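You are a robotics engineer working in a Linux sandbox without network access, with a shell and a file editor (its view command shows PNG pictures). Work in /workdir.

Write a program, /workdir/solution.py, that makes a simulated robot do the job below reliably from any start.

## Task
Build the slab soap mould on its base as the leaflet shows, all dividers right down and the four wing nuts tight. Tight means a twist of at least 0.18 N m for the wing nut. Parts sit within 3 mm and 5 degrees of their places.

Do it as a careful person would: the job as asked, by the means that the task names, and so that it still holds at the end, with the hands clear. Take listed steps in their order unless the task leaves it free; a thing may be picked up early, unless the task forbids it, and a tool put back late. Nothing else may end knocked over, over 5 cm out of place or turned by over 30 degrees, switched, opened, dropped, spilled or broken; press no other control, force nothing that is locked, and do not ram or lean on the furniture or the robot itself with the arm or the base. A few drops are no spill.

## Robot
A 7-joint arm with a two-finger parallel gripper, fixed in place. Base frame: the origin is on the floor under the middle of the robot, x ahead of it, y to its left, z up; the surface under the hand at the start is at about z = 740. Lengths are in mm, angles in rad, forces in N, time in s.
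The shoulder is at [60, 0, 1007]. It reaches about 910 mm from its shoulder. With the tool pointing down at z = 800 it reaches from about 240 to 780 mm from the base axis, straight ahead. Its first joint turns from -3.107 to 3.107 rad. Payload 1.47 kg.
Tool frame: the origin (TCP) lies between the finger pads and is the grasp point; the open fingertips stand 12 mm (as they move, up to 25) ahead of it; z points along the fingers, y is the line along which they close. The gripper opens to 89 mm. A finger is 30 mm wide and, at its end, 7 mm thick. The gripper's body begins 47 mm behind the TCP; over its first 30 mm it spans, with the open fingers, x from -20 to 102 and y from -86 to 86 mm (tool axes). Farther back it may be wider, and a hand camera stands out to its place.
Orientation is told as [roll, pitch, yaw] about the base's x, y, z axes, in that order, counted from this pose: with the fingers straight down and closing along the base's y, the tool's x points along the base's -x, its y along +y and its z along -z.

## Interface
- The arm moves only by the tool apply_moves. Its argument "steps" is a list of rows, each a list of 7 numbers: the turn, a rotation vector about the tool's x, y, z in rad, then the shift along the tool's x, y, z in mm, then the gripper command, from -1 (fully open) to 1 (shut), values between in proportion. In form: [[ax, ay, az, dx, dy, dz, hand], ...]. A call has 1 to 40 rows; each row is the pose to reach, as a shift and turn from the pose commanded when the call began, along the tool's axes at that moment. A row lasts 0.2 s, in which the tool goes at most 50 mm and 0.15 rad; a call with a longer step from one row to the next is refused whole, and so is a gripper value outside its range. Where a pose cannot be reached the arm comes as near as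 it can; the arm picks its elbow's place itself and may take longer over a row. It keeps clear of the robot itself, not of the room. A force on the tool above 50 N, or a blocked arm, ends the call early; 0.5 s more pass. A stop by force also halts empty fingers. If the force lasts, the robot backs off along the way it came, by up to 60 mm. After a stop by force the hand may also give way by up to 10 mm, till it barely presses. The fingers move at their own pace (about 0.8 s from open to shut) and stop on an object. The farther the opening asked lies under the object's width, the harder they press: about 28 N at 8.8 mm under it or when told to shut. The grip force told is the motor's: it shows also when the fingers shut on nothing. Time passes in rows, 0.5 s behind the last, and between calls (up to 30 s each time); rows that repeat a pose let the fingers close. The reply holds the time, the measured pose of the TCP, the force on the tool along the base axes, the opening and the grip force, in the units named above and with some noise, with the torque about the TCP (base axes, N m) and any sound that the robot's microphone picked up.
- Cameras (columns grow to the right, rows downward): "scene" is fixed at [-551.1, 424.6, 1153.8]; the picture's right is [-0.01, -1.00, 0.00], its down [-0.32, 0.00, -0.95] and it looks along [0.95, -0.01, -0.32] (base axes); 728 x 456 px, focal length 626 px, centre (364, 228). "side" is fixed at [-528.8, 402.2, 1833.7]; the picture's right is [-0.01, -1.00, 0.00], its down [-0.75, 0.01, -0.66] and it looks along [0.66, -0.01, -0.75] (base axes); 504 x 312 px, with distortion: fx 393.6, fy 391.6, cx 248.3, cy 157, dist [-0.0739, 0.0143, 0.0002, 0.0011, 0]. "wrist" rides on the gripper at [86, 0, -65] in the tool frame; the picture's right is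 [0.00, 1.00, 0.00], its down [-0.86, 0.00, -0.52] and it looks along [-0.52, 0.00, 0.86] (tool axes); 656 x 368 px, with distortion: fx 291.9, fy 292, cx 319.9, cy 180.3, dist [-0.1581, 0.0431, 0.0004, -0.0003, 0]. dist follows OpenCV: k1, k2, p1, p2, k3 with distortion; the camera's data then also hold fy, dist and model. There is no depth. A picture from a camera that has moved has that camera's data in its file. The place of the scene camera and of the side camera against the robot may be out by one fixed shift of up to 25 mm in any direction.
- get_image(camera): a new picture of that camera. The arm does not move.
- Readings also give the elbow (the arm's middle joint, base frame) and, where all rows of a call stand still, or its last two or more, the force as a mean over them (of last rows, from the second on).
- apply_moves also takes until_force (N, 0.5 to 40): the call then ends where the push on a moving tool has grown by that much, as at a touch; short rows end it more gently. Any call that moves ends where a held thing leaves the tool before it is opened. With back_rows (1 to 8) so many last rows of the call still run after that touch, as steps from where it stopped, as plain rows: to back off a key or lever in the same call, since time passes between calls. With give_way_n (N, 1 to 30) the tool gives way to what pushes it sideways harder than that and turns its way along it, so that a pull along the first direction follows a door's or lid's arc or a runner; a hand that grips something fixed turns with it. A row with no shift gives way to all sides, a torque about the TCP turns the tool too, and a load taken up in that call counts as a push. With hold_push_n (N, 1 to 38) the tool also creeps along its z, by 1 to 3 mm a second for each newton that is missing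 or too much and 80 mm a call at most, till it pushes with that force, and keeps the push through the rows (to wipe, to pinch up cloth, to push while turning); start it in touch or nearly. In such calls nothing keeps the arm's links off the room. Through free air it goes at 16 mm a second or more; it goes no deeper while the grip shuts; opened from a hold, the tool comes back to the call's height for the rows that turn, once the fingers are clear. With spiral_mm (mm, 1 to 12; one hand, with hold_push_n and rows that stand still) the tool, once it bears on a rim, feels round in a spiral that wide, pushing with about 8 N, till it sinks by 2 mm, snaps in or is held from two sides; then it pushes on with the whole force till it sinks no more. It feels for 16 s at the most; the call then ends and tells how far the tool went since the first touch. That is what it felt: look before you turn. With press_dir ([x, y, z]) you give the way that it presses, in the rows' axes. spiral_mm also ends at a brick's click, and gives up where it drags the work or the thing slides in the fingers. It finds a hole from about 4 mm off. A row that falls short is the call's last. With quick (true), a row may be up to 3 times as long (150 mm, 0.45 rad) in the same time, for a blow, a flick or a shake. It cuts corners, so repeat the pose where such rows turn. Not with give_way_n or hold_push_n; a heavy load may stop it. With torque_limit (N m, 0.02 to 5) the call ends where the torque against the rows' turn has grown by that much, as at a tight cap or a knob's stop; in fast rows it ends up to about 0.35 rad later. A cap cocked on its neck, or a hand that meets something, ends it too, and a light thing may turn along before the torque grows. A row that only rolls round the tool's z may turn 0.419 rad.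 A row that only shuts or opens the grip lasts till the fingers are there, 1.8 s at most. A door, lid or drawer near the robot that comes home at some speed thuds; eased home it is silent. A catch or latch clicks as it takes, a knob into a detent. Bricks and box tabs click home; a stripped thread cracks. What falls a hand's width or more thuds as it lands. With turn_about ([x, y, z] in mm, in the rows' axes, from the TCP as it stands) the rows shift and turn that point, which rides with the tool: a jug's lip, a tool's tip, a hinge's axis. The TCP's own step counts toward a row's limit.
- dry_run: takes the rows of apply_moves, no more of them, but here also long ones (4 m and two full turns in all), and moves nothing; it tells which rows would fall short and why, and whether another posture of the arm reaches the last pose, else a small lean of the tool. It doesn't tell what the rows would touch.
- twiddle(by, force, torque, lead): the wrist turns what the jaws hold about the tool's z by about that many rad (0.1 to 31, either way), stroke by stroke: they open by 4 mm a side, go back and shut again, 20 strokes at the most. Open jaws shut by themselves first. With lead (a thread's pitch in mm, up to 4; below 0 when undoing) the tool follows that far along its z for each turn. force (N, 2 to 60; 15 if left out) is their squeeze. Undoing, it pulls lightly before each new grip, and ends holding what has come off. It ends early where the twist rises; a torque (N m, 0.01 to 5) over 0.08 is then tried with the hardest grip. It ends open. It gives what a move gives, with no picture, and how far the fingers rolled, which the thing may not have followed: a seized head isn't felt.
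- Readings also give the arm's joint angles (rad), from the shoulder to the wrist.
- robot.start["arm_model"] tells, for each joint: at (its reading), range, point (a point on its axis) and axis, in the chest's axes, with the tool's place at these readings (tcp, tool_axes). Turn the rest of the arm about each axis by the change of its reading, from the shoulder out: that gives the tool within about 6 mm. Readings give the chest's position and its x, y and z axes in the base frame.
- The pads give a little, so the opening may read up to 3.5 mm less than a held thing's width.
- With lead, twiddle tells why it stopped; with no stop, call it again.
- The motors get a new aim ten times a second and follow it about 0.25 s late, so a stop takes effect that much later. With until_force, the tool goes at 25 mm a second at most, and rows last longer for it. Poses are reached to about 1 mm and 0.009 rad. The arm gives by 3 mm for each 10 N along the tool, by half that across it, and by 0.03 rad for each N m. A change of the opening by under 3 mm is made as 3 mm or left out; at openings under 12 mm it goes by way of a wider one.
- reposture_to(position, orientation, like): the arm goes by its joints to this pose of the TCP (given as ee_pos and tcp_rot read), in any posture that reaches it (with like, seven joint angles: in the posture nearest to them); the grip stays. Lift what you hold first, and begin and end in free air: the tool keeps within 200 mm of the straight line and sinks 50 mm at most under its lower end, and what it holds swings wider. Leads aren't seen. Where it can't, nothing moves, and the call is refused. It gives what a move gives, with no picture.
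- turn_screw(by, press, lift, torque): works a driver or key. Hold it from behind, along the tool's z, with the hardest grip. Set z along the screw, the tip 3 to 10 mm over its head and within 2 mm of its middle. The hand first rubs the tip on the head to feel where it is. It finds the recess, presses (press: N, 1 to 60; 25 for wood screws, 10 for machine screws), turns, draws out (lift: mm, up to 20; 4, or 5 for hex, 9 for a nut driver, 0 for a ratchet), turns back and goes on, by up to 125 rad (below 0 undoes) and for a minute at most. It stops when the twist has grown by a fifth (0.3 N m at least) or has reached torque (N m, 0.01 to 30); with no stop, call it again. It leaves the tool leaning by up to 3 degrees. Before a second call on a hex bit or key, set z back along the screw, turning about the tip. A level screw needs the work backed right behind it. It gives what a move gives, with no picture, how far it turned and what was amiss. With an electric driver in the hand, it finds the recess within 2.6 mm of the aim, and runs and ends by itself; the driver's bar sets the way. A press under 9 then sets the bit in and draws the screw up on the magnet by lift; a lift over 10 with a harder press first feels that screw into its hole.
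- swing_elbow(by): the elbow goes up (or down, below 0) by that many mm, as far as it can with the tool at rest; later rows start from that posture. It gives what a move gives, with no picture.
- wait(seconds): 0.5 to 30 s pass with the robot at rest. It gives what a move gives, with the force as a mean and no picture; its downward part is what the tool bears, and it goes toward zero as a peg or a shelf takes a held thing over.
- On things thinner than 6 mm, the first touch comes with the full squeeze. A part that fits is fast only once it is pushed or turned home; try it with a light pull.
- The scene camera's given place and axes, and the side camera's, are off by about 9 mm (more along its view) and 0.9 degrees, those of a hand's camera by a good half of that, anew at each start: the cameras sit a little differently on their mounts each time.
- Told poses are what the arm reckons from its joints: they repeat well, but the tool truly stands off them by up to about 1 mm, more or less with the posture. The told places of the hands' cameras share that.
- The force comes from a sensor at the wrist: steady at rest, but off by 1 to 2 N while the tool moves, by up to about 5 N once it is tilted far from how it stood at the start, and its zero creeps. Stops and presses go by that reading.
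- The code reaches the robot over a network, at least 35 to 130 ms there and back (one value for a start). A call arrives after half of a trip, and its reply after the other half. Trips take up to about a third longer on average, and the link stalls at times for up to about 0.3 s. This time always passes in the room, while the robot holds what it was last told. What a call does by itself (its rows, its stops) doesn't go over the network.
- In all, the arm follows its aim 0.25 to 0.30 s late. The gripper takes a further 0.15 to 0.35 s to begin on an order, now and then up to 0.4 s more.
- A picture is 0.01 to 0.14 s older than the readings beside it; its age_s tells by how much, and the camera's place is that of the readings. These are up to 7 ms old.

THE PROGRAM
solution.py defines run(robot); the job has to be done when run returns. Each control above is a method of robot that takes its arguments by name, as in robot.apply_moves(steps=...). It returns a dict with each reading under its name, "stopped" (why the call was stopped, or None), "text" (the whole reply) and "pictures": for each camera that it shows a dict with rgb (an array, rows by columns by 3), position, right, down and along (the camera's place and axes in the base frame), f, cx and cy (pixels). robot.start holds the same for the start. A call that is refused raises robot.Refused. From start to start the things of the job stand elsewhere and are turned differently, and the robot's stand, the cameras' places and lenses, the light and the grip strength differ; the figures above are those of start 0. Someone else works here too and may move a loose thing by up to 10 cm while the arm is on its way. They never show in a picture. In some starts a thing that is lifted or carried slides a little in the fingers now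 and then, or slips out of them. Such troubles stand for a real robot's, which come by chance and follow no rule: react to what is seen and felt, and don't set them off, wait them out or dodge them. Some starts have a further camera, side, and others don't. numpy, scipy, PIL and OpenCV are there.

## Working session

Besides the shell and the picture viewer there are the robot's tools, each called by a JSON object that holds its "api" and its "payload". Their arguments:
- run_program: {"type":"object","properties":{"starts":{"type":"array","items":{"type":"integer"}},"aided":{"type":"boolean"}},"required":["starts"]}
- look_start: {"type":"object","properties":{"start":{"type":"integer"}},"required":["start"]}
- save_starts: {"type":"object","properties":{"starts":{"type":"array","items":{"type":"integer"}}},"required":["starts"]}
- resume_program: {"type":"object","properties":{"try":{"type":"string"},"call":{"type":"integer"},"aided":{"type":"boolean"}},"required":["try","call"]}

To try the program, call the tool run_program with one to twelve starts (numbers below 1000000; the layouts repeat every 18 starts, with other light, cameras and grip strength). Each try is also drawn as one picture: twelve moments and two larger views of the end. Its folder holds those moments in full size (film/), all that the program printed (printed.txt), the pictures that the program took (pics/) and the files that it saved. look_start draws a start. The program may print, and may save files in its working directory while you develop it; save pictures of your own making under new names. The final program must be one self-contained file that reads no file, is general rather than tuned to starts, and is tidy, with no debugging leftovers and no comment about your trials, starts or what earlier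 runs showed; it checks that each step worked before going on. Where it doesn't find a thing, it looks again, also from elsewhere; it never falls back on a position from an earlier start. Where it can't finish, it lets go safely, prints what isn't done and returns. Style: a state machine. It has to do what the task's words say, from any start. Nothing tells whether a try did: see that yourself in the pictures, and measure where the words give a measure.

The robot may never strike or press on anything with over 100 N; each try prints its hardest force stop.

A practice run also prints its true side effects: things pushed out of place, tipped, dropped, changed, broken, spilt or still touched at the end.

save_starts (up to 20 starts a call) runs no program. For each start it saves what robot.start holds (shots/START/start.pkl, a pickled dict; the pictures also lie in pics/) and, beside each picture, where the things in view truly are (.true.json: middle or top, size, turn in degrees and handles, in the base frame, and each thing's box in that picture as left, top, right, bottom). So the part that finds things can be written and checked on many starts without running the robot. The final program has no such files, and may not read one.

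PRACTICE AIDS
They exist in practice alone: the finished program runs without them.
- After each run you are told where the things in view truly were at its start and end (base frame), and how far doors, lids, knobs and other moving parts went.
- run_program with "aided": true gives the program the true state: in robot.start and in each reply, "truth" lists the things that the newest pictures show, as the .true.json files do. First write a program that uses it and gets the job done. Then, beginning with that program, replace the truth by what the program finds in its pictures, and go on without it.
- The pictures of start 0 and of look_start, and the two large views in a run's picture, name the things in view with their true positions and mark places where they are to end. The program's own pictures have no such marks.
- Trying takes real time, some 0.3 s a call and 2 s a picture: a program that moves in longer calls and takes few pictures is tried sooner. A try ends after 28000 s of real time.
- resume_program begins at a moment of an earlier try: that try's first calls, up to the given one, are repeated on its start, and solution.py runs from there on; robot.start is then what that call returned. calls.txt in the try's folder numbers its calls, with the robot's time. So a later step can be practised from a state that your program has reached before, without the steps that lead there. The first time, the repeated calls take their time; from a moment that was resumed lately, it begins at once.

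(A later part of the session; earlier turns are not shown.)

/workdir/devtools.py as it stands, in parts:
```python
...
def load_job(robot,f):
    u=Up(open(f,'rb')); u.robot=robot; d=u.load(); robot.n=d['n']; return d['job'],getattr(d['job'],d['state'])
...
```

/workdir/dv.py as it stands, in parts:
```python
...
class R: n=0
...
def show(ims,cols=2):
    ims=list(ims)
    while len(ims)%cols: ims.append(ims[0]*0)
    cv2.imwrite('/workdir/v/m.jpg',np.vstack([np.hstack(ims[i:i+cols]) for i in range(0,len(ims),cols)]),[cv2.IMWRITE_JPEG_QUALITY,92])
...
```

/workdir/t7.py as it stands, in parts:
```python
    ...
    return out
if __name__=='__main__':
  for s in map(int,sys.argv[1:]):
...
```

```bash
cd /workdir && cat src/80_job.py
```

```text
# ---------------------------------------------------------------- the job

# Views of the bench: the point looked at, and the camera's distance, bearing and pitch.
SURVEY = [(-300, 230, 440, 90, 0.54), (-130, 200, 420, 0, 0.54), (-260, 260, 420, 0, 0.54),
          (-420, 240, 420, 0, 0.45), (-480, 300, 440, 90, 0.6), (-660, 220, 440, 90, 0.54),
          (-480, 240, 420, 180, 0.54), (-620, 240, 420, 180, 0.54), (-760, 220, 420, 180, 0.54),
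          (-900, 220, 440, 180, 0.7)]
# Each further survey looks from other places.
SURVEY_SHIFTS = [(0, 0), (30, -70), (-40, 60), (-60, -40)]
# How much nearer the wall may be than the fixed camera shows it.
WALL_DOUBT = 140.0
# How a part may sit in the fingers: as it was taken, and after it has slid in them.
AS_TAKEN = np.array([1.5, 0.3, 0.3, 0.003, 0.002, 0.003])
AS_SLID = np.array([5.0, 0.3, 5.0, 0.003, 0.08, 0.003])
# Shifts along and across a part by which it is tried in the mouth of its seat.
TRIALS = [(0, 0), (0, 0.9), (0, -0.9), (1.3, 0), (-1.3, 0), (1.3, 0.9), (-1.3, -0.9), (1.3, -0.9),
          (-1.3, 0.9), (2.6, 0), (-2.6, 0), (0, 1.8), (0, -1.8)]
RIGHT_DOWN = 2.5
# The fingers turn a nut as a loose fork, which lets the wings lag by a fixed angle.
FORK = 13.0
FORK_LAG = 0.29
THREAD_PITCH = 1.25
THREAD_LENGTH = 8.3
HALF_TURN = math.pi - 1e-3
RUNNING_TORQUE = 0.12
# Of this, up to 0.25 N m is the pads' friction on the stud.
FINAL_TORQUE = 0.52
MOST_SETBACKS = 7


class Job:
    """The state machine. Each state does one step and returns the state that follows."""

    def __init__(self, robot):
        self.robot, self.arm = robot, Arm(robot)
        self.scene = self.transfer = self.held = self.views = None
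        self.surveys = self.setbacks = self.attempts = 0
        self.doubts = []

    def run(self):
        state = self.orient
        while state:
            state = self.step(state)

    def step(self, state):
        try:
            return state()
        except (Setback, self.robot.Refused) as trouble:
            print(f"Setback in {state.__name__}: {trouble}")
            self.setbacks += 1
            return self.recover if self.setbacks <= MOST_SETBACKS else self.give_up

    # ---- means that the states share

    def go_to(self, joints):
        """Travels to the posture, with the part that is in the hand."""
        hand = hand_boxes(max(self.arm.width, 0))
        if self.held:
            kind, held = self.held.kind, inverse(self.transfer.hold)
            sagged = kind.solid.at(held @ pose(z=-min(SAG, kind.size[2] / 2))).grown(-10)
            hand = Boxes.joined([hand, kind.solid.at(held), sagged])
        self.arm.travel(joints, hand, self.scene.obstacles(self.held))

    def view_of(self, point, distance, bearing, pitch):
        """A picture of the point, or None if the arm can't get there."""
        tool = aimed_at(point, distance, bearing, pitch)
        joints = best_posture(tool, hand_boxes(self.arm.width), self.scene.obstacles(), 12)
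        if joints is None:
            return None
        self.go_to(joints[0])
        return self.arm.picture()

    def tour(self, stations):
        bench = self.scene.bench @ pose(*SURVEY_SHIFTS[self.surveys % len(SURVEY_SHIFTS)])
        views = [self.view_of(place(bench, [x, y, 0]), distance,
                              heading(bench) + math.radians(bearing), pitch)
                 for x, y, distance, bearing, pitch in stations]
        return [view for view in views if view]

    def is_holding(self):
        return self.arm.width > 1.5 and "left the tool" not in (self.arm.stopped or "")

    def check_held(self):
        if not self.is_holding():
            raise Setback(f"the {self.held.kind.name} has left the fingers")

    def let_go(self):
        self.held = None
        self.arm.set_opening(max(self.transfer.grip.width, self.arm.width) + PLAY)
        self.arm.rise(LIFT, step=15)

    def note_built(self):
        scene, transfer, part = self.scene, self.transfer, self.transfer.part
        part.frame = scene.target(part.kind, transfer.seat) @ transfer.flip
        part.seat = transfer.seat @ transfer.flip
        scene.loose.remove(part)
        scene.built.append(part)
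        self.setbacks = 0

    # ---- finding things

    def orient(self):
        """Finds the bench: roughly from afar, then the wall by it from well to its left."""
        arm = self.arm
        fixed = [View(self.robot.get_image(camera="scene")["pictures"]["scene"], Lens())]
        balance_on_brightest(fixed)
        bench = find_bench(fixed) @ pose(-WALL_DOUBT)
        shoulder, hand = place(inverse(bench), [SHOULDER, arm.tool[:3, 3]])[:, 0]
        bench = bench @ pose(max(0, shoulder + 250, hand + 50))
        self.scene = Scene(bench)
        views = []
        for station in SURVEY:
            views += self.tour([station])
            if 0 < len(views) < 3:
                balance_on_brightest(views)
                wall = place(inverse(bench), find_bench(views)[:3, 3])[0]
                self.scene = Scene(bench @ pose(wall))
        balance_on_brightest(views)
        self.scene.bench = find_bench(views)
        self.surveys += 1
        self.scene.update(views)
        self.views = views
        return self.calibrate

    def calibrate(self):
        """Learns closely how the camera sits, from near views with the hand turned all round."""
        scene = self.scene
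        middle = place(scene.base.frame, [0, 0, PLATE + 15])
        near = [self.view_of(middle, 167, bearing_of(middle) + turn, 0.0)
                for turn in (-2.3, -0.8, 0.8, 2.3)]
        parts = [part for part in scene.parts if part.kind is not NUT]
        calibrate(parts, self.views + [view for view in near if view], (4, 2, 1.2, 1.2))
        return self.choose

    def survey(self):
        """Looks the whole bench over again."""
        self.arm.set_opening(WIDEST)
        views = self.tour(SURVEY)
        self.surveys += 1
        self.scene.update(views)
        return self.choose

    def choose(self):
        scene = self.scene
        kind = scene.due()
        if kind is None:
            return self.finish
        parts = [part for part in scene.loose if part.kind is kind]
        if not parts:
            raise Setback(f"no {kind.name} is to be seen")
        self.transfer = plan_transfer(scene, parts) or plan_slide(scene, parts)
        if self.transfer is None:
            raise Setback(f"there is no way to bring a {kind.name} to its place")
        part = self.transfer.part
        return self.sight if part.kind is NUT and not part.sighted else self.approach

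    def sight(self):
        """Looks at a nut from close above, which tells how it lies."""
        nut = self.transfer.part
        middle = place(nut.frame, [0, 0, 10])
        self.arm.set_opening(NUT_SPAN + PLAY)
        for distance, pitch, turn in itertools.product((165, 240), (0.54, 0.8),
                                                       (0, -0.8, 0.8, -1.6, 1.6, -2.4, 2.4)):
            view = self.view_of(middle, distance, bearing_of(middle) + turn, pitch)
            if view:
                seen, overlap = fit_nut(view, middle, self.scene.bench)
                if overlap < 0.62:
                    break
                nut.frame, nut.sighted = seen.frame, True
                return self.choose
        raise Setback("the wing nut is not where it was")

    # ---- fetching a part

    def approach(self):
        arm, scene, transfer, part = self.arm, self.scene, self.transfer, self.transfer.part
        arm.set_opening(transfer.grip.width + PLAY)
        self.go_to(transfer.over_part)
        view, before = arm.picture(), part.frame
        if part.kind is NUT:
            is_there = Patch(view, part.frame[:3, 3], scene.bench).overlap(part) > 0.4
        elif part.seat is None:
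            is_there = fit([part], [view], solids(scene.parts, part), on_table(2, 0.015)) > 0.45
        else:
            is_there = scene.refit_mould([view], NOTHING, on_table(1.5, 0.008))
            transfer.goal = transfer.goal @ inverse(before) @ part.frame
        if not is_there:
            raise Setback(f"the {part.kind.name} is not where it was")
        return self.grasp

    def grasp(self):
        arm, transfer, part, grip = self.arm, self.transfer, self.transfer.part, self.transfer.grip
        tool = part.frame @ grip.tool
        arm.glide(lifted(tool, 38))
        is_fallen = rest_of(part) is not UPRIGHT
        arm.glide(tool, step=5, until_force=5)
        if arm.tool[2, 3] > tool[2, 3] + 3:
            part.spurned.append(grip)
            raise Setback(f"the fingers met something by the {part.kind.name}")
        if part.kind is not NUT:
            view = arm.picture()
            if share_of_top(part, [view], [bench_colour(view)]) > 0.1:
                raise Setback(f"the {part.kind.name} is not between the fingers as it should be")
        if is_fallen and not arm.stopped:
            arm.rise(-7, step=1, until_force=2)
        arm.set_opening(0)
        any_hold_does = part.kind is NUT and transfer.seat is None
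        if not (self.is_holding() and (any_hold_does or abs(arm.width - grip.width) < 2.5)):
            part.spurned.append(grip)
            raise Setback(f"the fingers missed the {part.kind.name}")
        if part.seat is not None:
            return self.slide
        self.held, self.attempts = part, 0
        transfer.hold = grip.pinched(inverse(part.frame) @ arm.tool)
        arm.rise(LIFT, step=12)
        self.check_held()
        return self.carry

    def slide(self):
        """Slides the mould along the bench by its near side board."""
        arm, scene, transfer = self.arm, self.scene, self.transfer
        start = arm.tool
        shift = pose(*(transfer.goal - transfer.part.frame)[:3, 3])
        arm.glide(shift @ arm.aim, step=5, until_force=30)
        carry_along(scene.mould, pose(*(arm.tool - start)[:2, 3]) @ scene.base.frame)
        self.let_go()
        if not scene.refit_mould([arm.picture()], NOTHING, on_table(3, 0.03)):
            raise Setback("the mould did not slide as meant")
        return self.choose

    def carry(self):
        self.go_to(self.transfer.over_goal)
        self.check_held()
        return self.set_down if self.transfer.seat is None else self.align

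    def set_down(self):
        """Sets the part down on the bench, or back where it came from."""
        arm, transfer, part = self.arm, self.transfer, self.held
        tool = transfer.goal @ transfer.hold
        if arm.glide(lifted(tool, 8), step=5, until_force=4):
            arm.glide(lifted(tool, -7), step=1.5, until_force=3)
        self.check_held()
        part.frame = transfer.goal
        self.let_go()
        if transfer.goal is transfer.origin:
            return self.survey
        return self.sight if part.kind is NUT else self.choose

    # ---- building a part in

    def align(self):
        """Measures, in one picture, the part in the hand and the place that it goes to."""
        arm, scene, transfer, part = self.arm, self.scene, self.transfer, self.held
        view = arm.picture()
        part.frame = arm.tool @ inverse(transfer.hold)
        if part.kind is not NUT:
            self.refit_held(view)
        if not scene.refit_mould([view], part.solid, on_table(1.5, 0.008)):
            raise Setback("the mould is not where it was")
        self.attempts += 1
        return self.start_thread if part.kind is NUT else self.enter

    def refit_held(self, view):
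        """Learns how the part sits in the fingers, in which it may have slid."""
        part = self.held
        slid = Part(part.kind, part.frame)
        part.is_held = slid.is_held = True
        share = fit([part], [view], NOTHING, AS_TAKEN)
        fit([slid], [view], NOTHING, AS_SLID)
        slid_share = fit([slid], [view], NOTHING, AS_SLID / [3, 1, 3, 1, 3, 1])
        if slid_share > share + 0.2:
            part.frame, share = slid.frame, slid_share
        if share < 0.4:
            raise Setback(f"the {part.kind.name} has shifted too far in the fingers")
        part.is_held = False
        self.transfer.hold = inverse(part.frame) @ self.arm.tool

    def seated_tool(self, along=0.0, across=0.0):
        transfer = self.transfer
        target = self.scene.target(transfer.part.kind, transfer.seat)
        return target @ pose(along, across) @ transfer.flip @ transfer.hold

    def try_again(self, trouble):
        """Draws the part out to where it is measured anew."""
        height = self.seated_tool()[2, 3] + self.scene.entry(self.held.kind) + HOVER
        self.arm.rise(height - self.arm.aim[2, 3], step=6)
        self.check_held()
        if self.attempts >= 3:
            raise Setback(trouble)
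        return self.align

    def feel_for_opening(self, width, push):
        """Searches in a spiral, bearing down, for the place where the part sinks."""
        down = self.arm.aim[:3, :3].T @ -UP
        self.arm.follow([self.arm.aim] * 2, hold_push_n=push, spiral_mm=width,
                        press_dir=down.tolist())

    def ease_down(self, level):
        """Lowers the part lightly, yielding to what pushes it aside. Tells if it got there."""
        arm, unloaded = self.arm, self.arm.force
        for _ in range(5):
            if arm.rise(level - arm.aim[2, 3], step=1.5, until_force=1.8):
                return True
            aside = (arm.force - unloaded)[:2]
            if np.linalg.norm(aside) < 0.4:
                break
            arm.glide(pose(*0.6 * unit(aside), 1.5) @ arm.aim)
        return False

    def enter(self):
        """Tries the part in the mouth of its seat, here and there, until it goes in.

        If it touches well before the mouth, it has slid down in the fingers by that much.
        """
        arm, transfer, kind = self.arm, self.transfer, self.held.kind
        entry = self.scene.entry(kind)
        for trial in TRIALS:
            seated = self.seated_tool(*trial)
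            arm.glide(lifted(seated, max(entry + 18, arm.aim[2, 3] - seated[2, 3])), step=5)
            if not (arm.glide(lifted(seated, entry + 12), step=3, until_force=3)
                    and arm.creep(lifted(seated, entry + 9), step=3, until_force=3)):
                transfer.hold = lifted(transfer.hold, arm.tool[2, 3] - seated[2, 3] - entry)
                break
            if self.ease_down(seated[2, 3] + entry - 8):
                return self.insert
            self.check_held()
        return self.try_again(f"the {kind.name} does not enter its seat")

    def push_down(self, level, forces):
        """Pushes down until something bears, harder if that is over the level. Tells how far."""
        arm = self.arm
        for force in forces:
            arm.rise(level - 10 - arm.aim[2, 3], step=3, until_force=force)
            if arm.tool[2, 3] < level + RIGHT_DOWN:
                break
        return arm.tool[2, 3] - level

    def insert(self):
        """Pushes the part home. If it stops early, it may have slid in the fingers."""
        kind = self.held.kind
        height = self.push_down(self.seated_tool()[2, 3], (7, 12))
        self.check_held()
        if height > SAG + 5:
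            return self.try_again(f"the {kind.name} does not go down")
        self.let_go()
        self.note_built()
        self.scene.refit_mould([self.arm.picture()], NOTHING, on_table(1.5, 0.008))
        return self.press if height > RIGHT_DOWN or kind in (LONG, CROSS) else self.choose

    def press(self):
        """Presses on the part that was built in last, which shows that it is right down."""
        arm, part = self.arm, self.scene.built[-1]
        presses = leaning_grips([(0, 0, part.kind.size[2], QUARTER, 0)], PITCHES[:3])
        for grip, over_part in Planner(self.scene, part).takings(presses):
            tool = part.frame @ grip.tool
            arm.set_opening(0)
            self.go_to(over_part)
            arm.glide(lifted(tool, 20), step=10, until_force=6)
            height = self.push_down(tool[2, 3], (6, 20))
            arm.rise(LIFT, step=15)
            if height > RIGHT_DOWN:
                self.doubts.append(f"a {part.kind.name} is {height:.0f} mm short of its seat")
            break
        return self.choose

    # ---- screwing a nut on

    def start_thread(self):
        """Lets the nut slide onto its stud, turns it into the thread and tries it with a pull."""
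        arm = self.arm
        seated, entry = self.seated_tool(), self.scene.entry(NUT)
        on_stud = seated[2, 3] + entry - 4
        arm.glide(lifted(seated, entry + 4), step=5, until_force=4)
        arm.rise(-17, step=1.5, until_force=3)
        if arm.tool[2, 3] > on_stud:
            self.feel_for_opening(4, 5)
        self.check_held()
        if arm.tool[2, 3] < on_stud and apart(arm.tool, seated) < 5.5:
            arm.roll(HALF_TURN, 0.2, hold_push_n=4)
            if not arm.rise(7, step=1.0, until_force=4):
                self.held, self.attempts = None, 0
                arm.set_opening(NUT_SPAN + PLAY)
                arm.rise(seated[2, 3] + THREAD_LENGTH - arm.aim[2, 3])
                return self.run_down
        return self.try_again("the wing nut does not go on its stud")

    def rolled(self):
        """How far the hand has turned from where it began on this nut."""
        return wrap(heading(self.seated_tool()) - heading(self.arm.tool) - 1.8) + 1.8

    def regrip(self, roll, opening):
        """Opens the fingers, turns them by the angle and closes them round the wings again."""
        arm = self.arm
        arm.set_opening(NUT_SPAN + PLAY)
        arm.roll(roll, 0.4)
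        arm.set_opening(opening)

    def run_down(self):
        """Turns the nut on by half a turn, unless it comes to bear."""
        self.attempts += 1
        if self.attempts > 24:
            raise Setback("the wing nut does not come down")
        self.regrip(-HALF_TURN if self.rolled() > 2.6 else 0.0, FORK)
        is_free = self.arm.roll(min(math.pi - self.rolled(), HALF_TURN), 0.3, THREAD_PITCH,
                                torque_limit=RUNNING_TORQUE)
        return self.run_down if is_free else self.tighten

    def tighten(self):
        arm = self.arm
        self.regrip(-FORK_LAG, 0)
        if arm.roll(1.1, 0.05, THREAD_PITCH, torque_limit=FINAL_TORQUE):
            return self.run_down
        if self.attempts * THREAD_PITCH / 2 < THREAD_LENGTH - 3:
            self.doubts.append("a wing nut jams before it is down")
        arm.set_opening(NUT_SPAN + PLAY)
        arm.rise(LIFT, step=15)
        self.note_built()
        return self.choose

    # ---- the end, and getting out of trouble

    def finish(self):
        self.withdraw()
        print("Not done: " + ", ".join(self.doubts) if self.doubts else "The mould is built.")
        return None

    def withdraw(self):
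        """Opens the fingers a little and lifts them clear of the bench."""
        arm = self.arm
        self.held = None
        arm.set_opening(min(arm.width + PLAY, WIDEST))
        if arm.tool[2, 3] < TABLE + 200:
            arm.rise(TABLE + 200 - arm.tool[2, 3], step=10, until_force=15)

    def recover(self):
        """Puts back what is still in the hand, and looks again."""
        transfer = self.transfer
        self.arm.rest(1.0)
        if self.held and self.is_holding():
            transfer.goal, transfer.over_goal = transfer.origin, transfer.over_part
            transfer.seat = None
            return self.carry
        self.withdraw()
        return self.survey if self.scene and self.scene.base else self.orient

    def give_up(self):
        """Lowers what is in the hand until it rests, lets go and tells what is left undone."""
        arm = self.arm
        try:
            if self.held and self.is_holding():
                arm.rise(TABLE - arm.tool[2, 3], step=5, until_force=4)
            self.withdraw()
        except self.robot.Refused as trouble:
            print(f"The hand could not be withdrawn: {trouble}")
        built = [part.kind for part in self.scene.built] if self.scene else []
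        undone = [f"{len(seats) - built.count(kind)} x {kind.name}"
                  for kind, seats in SEATS.items() if built.count(kind) < len(seats)]
        print("Not done:", ", ".join(undone + self.doubts))
        return None


def run(robot):
    Job(robot).run()
```

```bash
cd /workdir && cat devtools.py x_a.py x_d.py dv.py
```

```text
# ================= dev only
import pickle, time, os, json, sys
np.set_printoptions(precision=2, suppress=True, linewidth=190)
KINDS={'mould base':BASE,'side board':SIDE,'end board':END,'long divider':LONG,'cross divider':CROSS,'clamp bar':BAR,'wing nut':NUT}
def parts_of(T):
    return [Part(KINDS[t['name']],pose(*t['centre'][:2],t['foot_top_z'][0],np.radians(t['yaw']+90*(t['name']=='clamp bar')))) for t in T if t['name'] in KINDS]
class Spy:
    def __init__(s,robot,verbose=True):
        s.r=robot; s.start=robot.start; s.Refused=robot.Refused; s.n=0; s.verbose=verbose; s.last=robot.start; s.t0=time.time()
    def __getattr__(s,name):
        f=getattr(s.r,name)
        def call(**k):
            s.n+=1; t=time.time()
            try: r=f(**k)
            except s.Refused as e:
                print(f'#{s.n} {name} REFUSED {e}',np.round(k.get('position',0)),np.round(k.get('like',0),2),'from',s.last['joint angles']); raise
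            if 'truth' in r: s.truth=r['truth']
            if name!='get_image': s.last=r
            if s.verbose and name not in('get_image','wait','dry_run'):
                o={a:b for a,b in k.items() if a not in('steps','position','orientation','like')}
                x=[l for l in r['text'].split('\n') if not any(l.startswith(a) for a in ('time_s','ee_pos','tcp_rot','ft_force','torque','grip_','joint angles','elbow','chest','mean force'))]
                print(f"#{s.n} {name[:6]} n={len(k.get('steps',[]))} {o or ''} t={r['time_s']:.0f} ({time.time()-t:.1f}) p={r['ee_pos']} r={r['tcp_rot']} F={r['ft_force']} M={r['torque']} w={r['grip_width']} {r['grip_force']} q={np.round(r['joint angles'],2)}",' '.join(x)[:300])
            return r
        return call
def fmt(f): return f'({f[0,3]:.2f},{f[1,3]:.2f},{f[2,3]:.2f} | {1000*spin_of(f).round(4)})'

def rel(a,b):
    d=inverse(a)@b; return f'[{d[0,3]:.2f} {d[1,3]:.2f} {d[2,3]:.2f} | '+' '.join(f'{1000*v:.0f}' for v in spin_of(d))+']'
_fit=fit; LOUD=[False]
def fit(parts,views,others,spread):
    f=parts[0].frame; r=_fit(parts,views,others,spread)
    if LOUD[0] and (LOUD[0]==2 or not (spread is PLAY_SPREAD)): print(f'   fit {parts[0].kind.name}x{len(parts)} {r:.2f} {rel(f,parts[0].frame)}')
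    return r
_ov=Patch.overlap
def ov(s,n):
    r=_ov(s,n)
    if LOUD[0]: print(f'   nut {"ULT"[[r is rest_of(n) for r in RESTS].index(True)]} {place(n.frame,[0,0,10])[:2]} {np.degrees(heading(n.frame)):.0f} {r:.2f}')
    return r
Patch.overlap=ov
class Pk(pickle.Pickler):
    def persistent_id(s,o):
        if isinstance(o,Kind): return o.name
        if isinstance(o,Spy): return 'robot'
class Up(pickle.Unpickler):
    def persistent_load(s,i): return s.robot if i=='robot' else {k.name:k for k in KINDS.values()}[i]
    def find_class(s,m,n): return globals()[n] if n in globals() and not m.startswith('numpy') else super().find_class(m,n)
def save_job(job,state):
    d={'job':job,'state':state.__name__,'n':job.robot.n}
    import sys,types
    m=sys.modules.setdefault(Job.__module__,types.ModuleType(Job.__module__))
    for k,v in globals().items():
        if isinstance(v,type) and v.__module__==Job.__module__: setattr(m,k,v)
    Pk(open(f'job{job.robot.n:04d}_{state.__name__}.pkl','wb')).dump(d)
def load_job(robot,f):
    u=Up(open(f,'rb')); u.robot=robot; d=u.load(); robot.n=d['n']; return d['job'],getattr(d['job'],d['state'])
def nuts(robot): 
    T=robot.r.get_image(camera='scene').get('truth',[]) ; robot.n+=1
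    return [(t['centre'],t['yaw'],t['tilt']) for t in T if t['name']=='wing nut']
def keep(v,name): pickle.dump(v.__dict__|{'lens':None,'hand':None},open(name+'.pkl','wb')); cv2.imwrite(name+'.png',v.rgb[...,::-1])

def drive(job,state,until=None,save=('choose','align','recover','carry')):
    robot=job.robot
    while state:
        T=job.transfer
        print('==',robot.n,state.__name__,T.part.kind.name if T else '',f"t={robot.last['time_s']:.0f} real={time.time()-robot.t0:.0f}",flush=True)
        if state.__name__=='recover': print('TRUTH',[(t['name'],t['centre'],t['yaw'],t['tilt']) for t in robot.r.get_image(camera='scene').get('truth',[])]); robot.n+=1
        if state.__name__ in save: save_job(job,state)
        if until and until(job,state): break
        LOUD[0]=state.__name__ not in('orient','survey'); robot.verbose=robot.loud=='all' or state.__name__ in robot.loud
        name=state.__name__; held=job.held
        if name=='align': f0=job.arm.tool@inverse(T.hold)
        state=job.step(state)
        if name=='align' and held:
            c=place(f0,[0,0,held.kind.size[2]/2]); ts=[t for t in getattr(robot,'truth',[]) if t['name']==held.kind.name]
            if ts:
                t=min(ts,key=lambda t:np.linalg.norm(t['centre']-c)); tilt=np.degrees(np.arccos(min(f0[2,2],1)))
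                d=(t['centre']-c)@f0[:3,:3]
                print('   HELD',held.kind.name,'true-model',d.round(1),'tilt',t['tilt'],round(tilt,1),'SLID' if np.linalg.norm(d)>2.6 or abs(t['tilt']-tilt)>1.4 else '')
    return state
Spy.loud=()

import contextlib,traceback
@contextlib.contextmanager
def logged():
    with open('log.txt','w',buffering=1) as f, contextlib.redirect_stdout(f):
        try: yield
        except Exception: traceback.print_exc(file=f)

def forced_drop(job,rng,dist=None):
    """carries along the planned route and opens the fingers on the way"""
    arm,T=job.arm,job.transfer; got=[]
    real=arm.travel; arm.travel=lambda goal,hand,ob: got.append(plan_route(arm.joints,goal,hand,ob,30) or plan_route(arm.joints,goal,hand,ob,12))
    job.go_to(T.over_goal); del arm.travel
    Q=[arm.joints]
    for a,b in zip([arm.joints]+got[0],got[0]):
        n=int(abs(b-a)@[25,25,25,20,10,10,8])+1; Q+=list(np.linspace(a,b,n+1)[1:])
    P=list(links(np.array(Q))[:,7])[1:]
    k=min(int(rng.uniform(0,1)**1.3*min(len(P),30)) if dist is None else int(dist*len(P)),len(P)-1,36)
    P=P[:k+3]; w=arm.width
    rows=[[*map(float,spin_of(inverse(arm.aim)@f)),*map(float,(inverse(arm.aim)@f)[:3,3]),1.0 if i<k else 1-2*(w+5)/WIDEST] for i,f in enumerate(P+P[-1:])]
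    arm.read(job.robot.apply_moves(steps=rows)); arm.aim=arm.tool; arm.opening=w+5
    print('DROP',job.held.kind.name,'row',k,'of',len(Q),'at',(arm.tool@inverse(T.hold))[:3,3].round(),'from',T.origin[:3,3].round())
    arm.rest(1.5)
def truth_now(robot):
    robot.n+=1; return robot.r.get_image(camera='scene').get('truth',[])
def run(robot):
    with logged():
        robot=Spy(robot,False); robot.loud='all'; job=Job(robot)
        drive(job,job.orient,lambda j,s:j.setbacks>=4)
def run(robot):
    with logged():
        robot=Spy(robot,False); robot.loud=(); job=Job(robot)
        drive(job,job.orient,lambda j,s:s.__name__=='choose')
        rng=np.random.default_rng(int(abs(job.scene.base.frame[0,3])*1000)); sc=job.scene; arm=job.arm
        for kind in (LONG,CROSS,(END,END,SIDE)[rng.integers(3)],BAR):
            try:
                parts=[p for p in sc.loose if p.kind is kind]
                job.transfer=T=plan_transfer(sc,parts)
                if T is None: continue
                T0=truth_now(robot)
                drive(job,job.approach,lambda j,s:s.__name__ in('carry','recover'),save=())
                if job.held and job.is_holding(): forced_drop(job,rng)
                spot=arm.tool[:3,3]*[1,1,0]+[0,0,TABLE+20]
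                sc.loose.remove(T.part); job.withdraw(); arm.set_opening(WIDEST)
                views=[job.view_of(spot,330,bearing_of(spot)+t,p) for t,p in((0,.54),(-2.3,.1),(-.8,.1),(.8,.1),(2.3,.1))]
                job.views=[v for v in views if v]
                T1=truth_now(robot); key=lambda t:(t['name'],tuple(t['centre']))
                ch=[t for t in T1 if all(t['name']!=u['name'] or np.linalg.norm(np.subtract(t['centre'],u['centre']))>2 for u in T0)]
                job.dropped=(kind,spot,ch,T.origin); save_job(job,job.recover)
                print('FELL',kind.name,len(job.views),[(t['name'],t['centre'],t['yaw'],t['tilt']) for t in ch])
            except Setback as e: print('Setback',e); job.withdraw()
        job.views=job.tour(SURVEY); job.dropped=truth_now(robot); save_job(job,job.survey)
import sys,json,glob,os,re
exec(open('/workdir/lib.py').read()); exec(open('/workdir/devtools.py').read())
class R: n=0
def pic_of(run,call):
    """first wrist picture taken after the call"""
    calls=[int(l.split()[0]) for l in open(f'/workdir/runs/{run}/calls.txt') if 'get_image' in l]
    pics=sorted(f for f in glob.glob(f'/workdir/runs/{run}/pics/*.png') if not os.path.basename(f).startswith('000')); pics.sort(key=lambda f:int(os.path.basename(f).split('_')[0]))
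    assert len(calls)==len(pics),(len(calls),len(pics))
    return next(p for c,p in zip(calls,pics) if c>call and 'wrist' in p)
def view_file(f,lens,opening=WIDEST):
    j=json.load(open(f[:-4]+'.json')); j['rgb']=cv2.imread(f)[...,::-1].copy(); v=View(j,lens); return View(j,lens,v.told@inverse(CAMERA_IN_TOOL),opening)
def at(run,call,state='*'):
    job,_=load_job(R(),sorted(glob.glob(f'/workdir/runs/{run}/job{call:04d}_{state}.pkl'))[0])
    v=view_file(pic_of(run,call),job.arm.lens,max(job.arm.width,0))
    t=job.arm.tool; rel_=inverse(t)@v.told
    if job.held: job.held.frame=job.arm.tool@inverse(job.transfer.hold)
    v.tool=t; v.hand=finger_boxes(max(job.arm.width,0)).at(t).grown(2.5)
    return job,v
def overlay(v,parts,k=2,box=None,gain=1):
    im=cv2.resize(np.ascontiguousarray(v.rgb[...,::-1]),None,fx=k,fy=k,interpolation=cv2.INTER_CUBIC); im=np.uint8(np.clip(im*float(gain),0,255))
    for p in parts:
        P=place(p.frame,p.kind.points); ok=~Boxes.joined([solids(parts,p),v.hand]).hide(v.eye,P)
        for x,y in v.project(P)[ok]: cv2.circle(im,(int(((x+.5)*k-.5)*16),int(((y+.5)*k-.5)*16)),14,(0,0,255),-1,cv2.LINE_AA,4)
    if box: im=im[box[1]*k:box[3]*k,box[0]*k:box[2]*k]
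    return im
def show(ims,cols=2):
    ims=list(ims)
    while len(ims)%cols: ims.append(ims[0]*0)
    cv2.imwrite('/workdir/v/m.jpg',np.vstack([np.hstack(ims[i:i+cols]) for i in range(0,len(ims),cols)]),[cv2.IMWRITE_JPEG_QUALITY,92])
def survey_views(run,a,b,lens):
    calls=[int(l.split()[0]) for l in open(f'/workdir/runs/{run}/calls.txt') if 'get_image' in l]
    pics=sorted((f for f in glob.glob(f'/workdir/runs/{run}/pics/*.png') if not os.path.basename(f).startswith('000')),key=lambda f:int(os.path.basename(f).split('_')[0]))
    return [view_file(p,lens) for c,p in zip(calls,pics) if a<c<=b and 'wrist' in p]
```

```bash
cd /workdir && for s in 0 1 2 3 4 5 6 7 9 10; do echo "== $s"; grep -E "DROP|FELL" runs/037_start$s/log.txt | cut -c1-170; done; ls runs/037_start0
```

```text
== 0
DROP long divider row 11 of 77 at [579. 188. 876.] from [630. 169. 746.]
FELL long divider 4 [('long divider', [607.0, 197.0, 779.0], 42.0, 8), ('long divider', [631.0, 112.0, 751.0], 39.0, 110)]
DROP cross divider row 16 of 168 at [547. 193. 973.] from [545. 264. 746.]
FELL cross divider 4 [('cross divider', [548.0, 204.0, 792.0], 44.0, 0)]
DROP end board row 6 of 42 at [171. 631. 849.] from [138. 655. 740.]
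FELL end board 5 [('end board', [142.0, 663.0, 746.0], -140.0, 90)]
DROP clamp bar row 10 of 79 at [369. 185. 891.] from [366. 174. 740.]
FELL clamp bar 5 [('clamp bar', [371.0, 181.0, 747.0], 47.0, 0)]
== 1
DROP long divider row 13 of 60 at [612. 176. 922.] from [636. 132. 746.]
FELL long divider 4 [('long divider', [616.0, 154.0, 779.0], 45.0, 9), ('long divider', [617.0, 175.0, 788.0], 44.0, 31), ('cross divider', [589.0, 182.0, 779.0], 45.0, 8
DROP cross divider row 17 of 34 at [464. 309. 905.] from [546. 223. 746.]
FELL cross divider 5 [('cross divider', [469.0, 331.0, 764.0], 55.0, 90)]
DROP side board row 2 of 58 at [157. 525. 842.] from [138. 542. 740.]
FELL side board 5 [('side board', [152.0, 534.0, 765.0], -135.0, 0)]
DROP clamp bar row 4 of 116 at [232. 250. 816.] from [221. 238. 740.]
FELL clamp bar 5 [('clamp bar', [230.0, 250.0, 747.0], 40.0, 0)]
== 2
DROP long divider row 6 of 90 at [657. 128. 866.] from [670. 104. 746.]
FELL long divider 4 [('long divider', [647.0, 132.0, 779.0], 38.0, 9), ('long divider', [634.0, 104.0, 781.0], 38.0, 45)]
DROP cross divider row 3 of 66 at [593. 206. 875.] from [591. 205. 746.]
FELL cross divider 5 [('cross divider', [588.0, 203.0, 779.0], 38.0, 0)]
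DROP side board row 26 of 63 at [280. 430. 903.] from [222. 541. 740.]
FELL side board 5 [('side board', [287.0, 429.0, 798.0], -118.0, 16)]
FELL clamp bar 5 [('side board', [284.0, 428.0, 799.0], -112.0, 15)]
== 3
DROP long divider row 27 of 93 at [603. 256. 879.] from [665. 199. 746.]
FELL long divider 5 [('long divider', [572.0, 251.0, 794.0], 128.0, 90), ('cross divider', [596.0, 302.0, 779.0], 34.0, 8), ('cross divider', [650.0, 223.0, 779.0], 34.0,
DROP cross divider row 26 of 54 at [515. 346. 898.] from [630. 253. 746.]
FELL cross divider 5 [('long divider', [521.0, 317.0, 784.0], 124.0, 90), ('cross divider', [523.0, 394.0, 772.0], -14.0, 101)]
DROP side board row 25 of 57 at [296. 450. 899.] from [228. 560. 740.]
FELL side board 5 [('side board', [297.0, 458.0, 787.0], -102.0, 0)]
DROP clamp bar row 29 of 80 at [387. 212. 891.] from [363. 119. 740.]
FELL clamp bar 5 [('clamp bar', [398.0, 209.0, 747.0], 90.0, 0), ('wing nut', [483.0, 174.0, 746.0], 163.0, 119)]
== 4
DROP long divider row 24 of 76 at [648. 374. 885.] from [748. 277. 746.]
FELL long divider 3 [('long divider', [658.0, 404.0, 802.0], 91.0, 72), ('cross divider', [618.0, 376.0, 779.0], 53.0, 8), ('cross divider', [650.0, 352.0, 779.0], 53.0, 
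DROP cross divider row 0 of 102 at [691. 313. 834.] from [697. 317. 746.]
FELL cross divider 1 [('long divider', [726.0, 293.0, 779.0], 53.0, 8), ('long divider', [660.0, 402.0, 803.0], 85.0, 71), ('cross divider', [708.0, 300.0, 783.0], 53.0, 
DROP end board row 6 of 80 at [222. 706. 855.] from [173. 732. 740.]
FELL end board 3 [('end board', [140.0, 626.0, 765.0], -136.0, 0), ('end board', [249.0, 750.0, 765.0], -115.0, 0)]
DROP clamp bar row 23 of 124 at [457. 223. 916.] from [449. 203. 740.]
FELL clamp bar 5 [('clamp bar', [421.0, 222.0, 755.0], -153.0, 176)]
== 5
DROP long divider row 20 of 65 at [ 446. -240. 1003.] from [ 537. -321.  746.]
FELL long divider 4 [('long divider', [432.0, -234.0, 781.0], -1.0, 35), ('cross divider', [532.0, -221.0, 779.0], 4.0, 8)]
DROP cross divider row 10 of 48 at [ 535. -194.  877.] from [ 534. -257.  746.]
FELL cross divider 5 [('long divider', [429.0, -240.0, 774.0], 3.0, 49), ('cross divider', [536.0, -210.0, 792.0], 4.0, 6), ('wing nut', [360.0, -276.0, 750.0], 25.0, 0)]
DROP side board row 15 of 66 at [490. 232. 896.] from [497. 278. 740.]
FELL side board 5 [('side board', [494.0, 254.0, 751.0], -175.0, 90)]
DROP clamp bar row 0 of 91 at [300. 130. 819.] from [289. 136. 740.]
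FELL clamp bar 5 [('clamp bar', [304.0, 133.0, 747.0], -2.0, 0)]
== 6
DROP long divider row 12 of 53 at [669. 307. 868.] from [751. 207. 746.]
FELL long divider 3 [('long divider', [782.0, 403.0, 769.0], 54.0, 90), ('cross divider', [649.0, 278.0, 779.0], 56.0, 8), ('cross divider', [675.0, 260.0, 779.0], 56.0, 
DROP cross divider row 6 of 63 at [657. 287. 861.] from [672. 261. 746.]
FELL cross divider 3 [('long divider', [732.0, 222.0, 779.0], 56.0, 7), ('long divider', [791.0, 416.0, 742.0], 54.0, 90), ('cross divider', [623.0, 294.0, 779.0], 56.0, 
DROP end board row 8 of 62 at [ 90. 645. 863.] from [ 89. 644. 740.]
FELL end board 5 [('end board', [201.0, 664.0, 746.0], -135.0, 90), ('end board', [98.0, 633.0, 746.0], -125.0, 90)]
FELL clamp bar 5 []
== 7
DROP long divider row 12 of 42 at [576. 291. 866.] from [648. 241. 746.]
FELL long divider 4 [('long divider', [627.0, 261.0, 779.0], 47.0, 9), ('long divider', [532.0, 222.0, 791.0], -3.0, 75), ('cross divider', [575.0, 310.0, 779.0], 47.0, 8
DROP cross divider row 1 of 97 at [574. 312. 861.] from [579. 308. 746.]
FELL cross divider 5 [('long divider', [624.0, 265.0, 779.0], 47.0, 8), ('long divider', [525.0, 223.0, 784.0], -6.0, 87), ('cross divider', [525.0, 357.0, 779.0], 47.0, 
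DROP side board row 10 of 63 at [193. 621. 895.] from [177. 637. 740.]
FELL side board 5 [('side board', [172.0, 634.0, 751.0], -132.0, 90)]
DROP clamp bar row 21 of 106 at [233. 446. 886.] from [188. 436. 740.]
FELL clamp bar 5 [('clamp bar', [231.0, 442.0, 763.0], 4.0, 10)]
== 9
DROP long divider row 16 of 108 at [628. 199. 864.] from [659. 174. 746.]
FELL long divider 4 [('long divider', [639.0, 167.0, 765.0], 23.0, 109), ('cross divider', [632.0, 236.0, 779.0], 23.0, 8), ('cross divider', [645.0, 207.0, 779.0], 23.0,
FELL cross divider 4 [('cross divider', [619.0, 265.0, 779.0], 23.0, 5)]
DROP side board row 0 of 64 at [231. 587. 827.] from [225. 598. 740.]
FELL side board 5 []
DROP clamp bar row 5 of 127 at [385. 135. 861.] from [361. 104. 740.]
FELL clamp bar 5 [('clamp bar', [380.0, 127.0, 747.0], 44.0, 0)]
== 10
DROP long divider row 0 of 46 at [ 587. -210.  840.] from [ 592. -212.  746.]
FELL long divider 3 []
DROP cross divider row 23 of 68 at [573. -33. 863.] from [ 573. -118.  746.]
FELL cross divider 5 [('cross divider', [561.0, -59.0, 779.0], 11.0, 8), ('cross divider', [568.0, -90.0, 779.0], 11.0, 8), ('cross divider', [558.0, -2.0, 792.0], 75.0, 
DROP end board row 2 of 124 at [436. 492. 865.] from [433. 489. 740.]
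FELL end board 5 [('end board', [437.0, 493.0, 765.0], 179.0, 0)]
DROP clamp bar row 26 of 101 at [449. 149. 899.] from [376. 207. 740.]
FELL clamp bar 5 [('clamp bar', [441.0, 150.0, 763.0], -20.0, 15)]
calls.txt
film
film.png
job0053_choose.pkl
job0088_recover.pkl
job0120_recover.pkl
job0155_recover.pkl
job0189_recover.pkl
job0221_survey.pkl
log.txt
pics
printed.txt
solution.py
```

```bash
cd /workdir && cat > q36.py <<'E'
from dv import *
def drops():
    for s in (0,1,2,3,4,5,6,7,9,10):
        for f in sorted(glob.glob(f'/workdir/runs/037_start{s}/job*_recover.pkl')):
            job,_=load_job(R(),f)
            if hasattr(job,'dropped'): yield s,f,job
if __name__=='__main__':
    ims=[]
    for s,f,job in drops():
        if job.dropped[0].name==sys.argv[1] and job.views:
            im=np.ascontiguousarray(job.views[0].rgb[...,::-1])[20:340,80:580].copy()
            cv2.putText(im,str(s),(5,25),0,0.9,(0,0,255),2); ims.append(im)
    show(ims,3)
E
python3 q36.py "cross divider"
```

```text
(no output)
```

View /workdir/v/m.jpg

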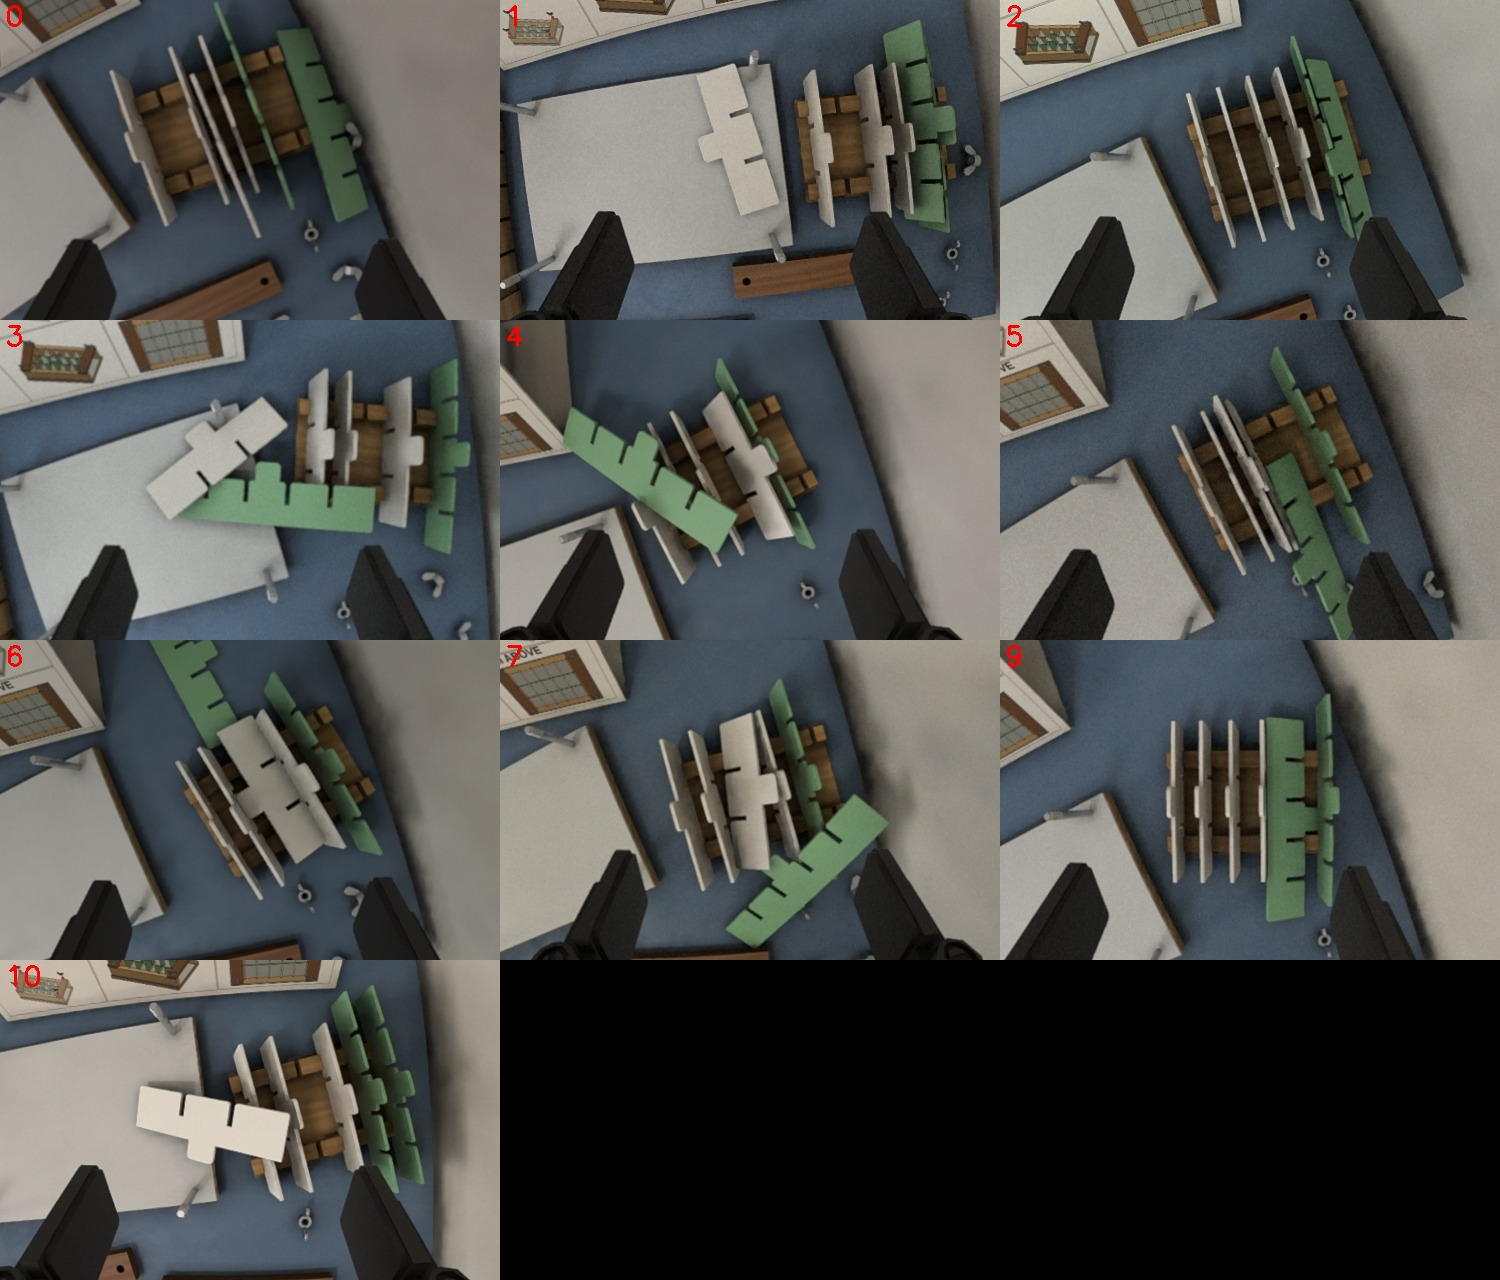

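```bash
cd /workdir && for f in runs/0[23]*/log.txt; do grep -H "Setback" $f | cut -c6-120; done | grep -v 037_ | tail -70; cat sm.py
```

```text
029_start2/log.txt:Setback in grasp: the fingers missed the wing nut
029_start2/log.txt:Setback in grasp: the fingers missed the wing nut
029_start2/log.txt:Setback in grasp: the fingers missed the wing nut
029_start2/log.txt:Setback in grasp: the fingers missed the wing nut
029_start4/log.txt:Setback in grasp: the end board has left the fingers
029_start4/log.txt:Setback in sight: the wing nut is not where it was
029_start4/log.txt:Setback in tighten: the wing nut jams before it is down
029_start4/log.txt:Setback in tighten: the wing nut jams before it is down
029_start4/log.txt:Setback in choose: there is no way to bring a wing nut to its place
029_start9/log.txt:Setback in insert: the end board does not go down
029_start9/log.txt:Setback in enter: the end board does not enter its seat
031_start0/log.txt:Setback in carry: the arm was stopped on its way (the held thing left the tool; the commanded po
031_start0/log.txt:Setback in choose: there is no way to bring a wing nut to its place
031_start0/log.txt:Setback in choose: there is no way to bring a wing nut to its place
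033_start10/log.txt:Setback in choose: no clamp bar is to be seen
033_start5/log.txt:Setback in carry: the arm was stopped on its way (the held thing left the tool; the commanded po
033_start5/log.txt:Setback in grasp: the cross divider has left the fingers
033_start5/log.txt:Setback in align: the cross divider has shifted too far in the fingers
033_start5/log.txt:Setback in align: the cross divider has shifted too far in the fingers
033_start6/log.txt:Setback in grasp: the side board has left the fingers
033_start6/log.txt:Setback in carry: the arm was stopped on its way (the held thing left the tool; the commanded po
033_start6/log.txt:Setback in grasp: the cross divider has left the fingers
033_start6/log.txt:Setback in run_down: the wing nut does not come down
033_start6/log.txt:Setback in choose: no wing nut is to be seen
033_start6/log.txt:Setback in grasp: the fingers missed the wing nut
033_start6/log.txt:Setback in grasp: the fingers missed the wing nut
033_start6/log.txt:Setback in grasp: the fingers missed the wing nut
033_start7/log.txt:Setback in approach: the long divider is not where it was
033_start7/log.txt:Setback in approach: the long divider is not where it was
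033_start7/log.txt:Setback in grasp: the long divider has left the fingers
033_start7/log.txt:Setback in insert: the long divider does not go down
033_start7/log.txt:Setback in choose: no clamp bar is to be seen
033_start7/log.txt:Setback in grasp: the wing nut has left the fingers
033_start8/log.txt:Setback in grasp: the cross divider has left the fingers
033_start8/log.txt:Setback in choose: no clamp bar is to be seen
033_start8/log.txt:Setback in choose: no clamp bar is to be seen
033_start8/log.txt:Setback in choose: no clamp bar is to be seen
035_start11/log.txt:Setback in enter: the long divider does not enter its seat
035_start11/log.txt:Setback in enter: the long divider does not enter its seat
035_start11/log.txt:Setback in enter: the long divider does not enter its seat
035_start11/log.txt:Setback in enter: the long divider does not enter its seat
035_start13/log.txt:Setback in grasp: the fingers met something by the clamp bar
035_start16/log.txt:Setback in enter: the end board does not enter its seat
035_start17/log.txt:Setback in grasp: the wing nut has left the fingers
035_start18/log.txt:Setback in carry: the arm was stopped on its way (the held thing left the tool; the commanded p
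035_start18/log.txt:Setback in carry: the arm was stopped on its way (the held thing left the tool; the commanded p
035_start22/log.txt:Setback in tighten: the wing nut jams before it is down
035_start22/log.txt:Setback in choose: no wing nut is to be seen
035_start22/log.txt:Setback in grasp: the fingers met something by the wing nut
035_start22/log.txt:Setback in choose: there is no way to bring a wing nut to its place
035_start23/log.txt:Setback in insert: the long divider does not go down
036_start16/log.txt:Setback in grasp: the cross divider has left the fingers
036_start18/log.txt:Setback in grasp: the wing nut has left the fingers
036_start18/log.txt:Setback in grasp: the fingers missed the wing nut
036_start18/log.txt:Setback in carry: the arm was stopped on its way (the held thing left the tool; the commanded p
036_start18/log.txt:Setback in choose: no wing nut is to be seen
036_start18/log.txt:Setback in choose: no wing nut is to be seen
036_start23/log.txt:Setback in carry: the arm was stopped on its way (the held thing left the tool; the commanded p
036_start23/log.txt:Setback in carry: the arm was stopped on its way (the held thing left the tool; the commanded p
036_start24/log.txt:Setback in carry: no clear way for the arm
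036_start25/log.txt:Setback in grasp: the clamp bar has left the fingers
036_start25/log.txt:Setback in grasp: the clamp bar has left the fingers
036_start26/log.txt:Setback in enter: the clamp bar does not enter its seat
036_start26/log.txt:Setback in carry: the arm was stopped on its way (the held thing left the tool; the commanded p
036_start29/log.txt:Setback in grasp: the fingers met something by the clamp bar
036_start29/log.txt:Setback in carry: the arm was stopped on its way (the held thing left the tool; the commanded p
036_start31/log.txt:Setback in choose: there is no way to bring a side board to its place
036_start31/log.txt:Setback in choose: there is no way to bring a side board to its place
036_start31/log.txt:Setback in choose: there is no way to bring a side board to its place
036_start31/log.txt:Setback in choose: there is no way to bring a side board to its place
"""summary of runs: python3 sm.py 024"""
import sys,re,glob
for f in sorted(glob.glob(f'/workdir/runs/{sys.argv[1]}*/log.txt')):
    L=open(f).read().split('\n'); S=[l for l in L if l.startswith('==')]
    ex=[]
    for l in L:
        if l.startswith('== '): cur=' '.join(l.split()[1:5])
        if l.startswith(('Setback','Not done','The mould is','Traceback')) or 'Error' in l or 'REFUSED' in l: ex.append(f'[{cur}] '+l[:110])
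        elif 'SLID' in l and not re.search(r'\d\d\d?\.\d* .*-3\d\.',l): ex.append(f'[{cur}] '+l.strip().split('true-model')[1])
        elif 'left the tool' in l and l.startswith('#'): pass
        elif re.search('heard|sound|thud|crack|left the tool|above 50|blocked|falls? short',l): ex.append(f'[{cur}] '+re.sub(r".*\]","",l)[:110])
    tr=[]
    for l in L:
        if l.startswith('== '): on=l.split()[2]=='enter'; tr+=[0] if on else []
        elif l.startswith('#') and on and 'until_force' not in l and ' n=1 ' not in l: tr[-1]+=1
    n=lambda k:sum(l.split()[2]==k for l in S)
    print(f.split('/')[-2],S[-1][3:] if S else '',{k:n(k) for k in('survey','slide','set_down','align','tighten')},'trials',tr); [print('    ',e) for e in ex[:int(sys.argv[2]) if len(sys.argv)>2 else 10]]
```

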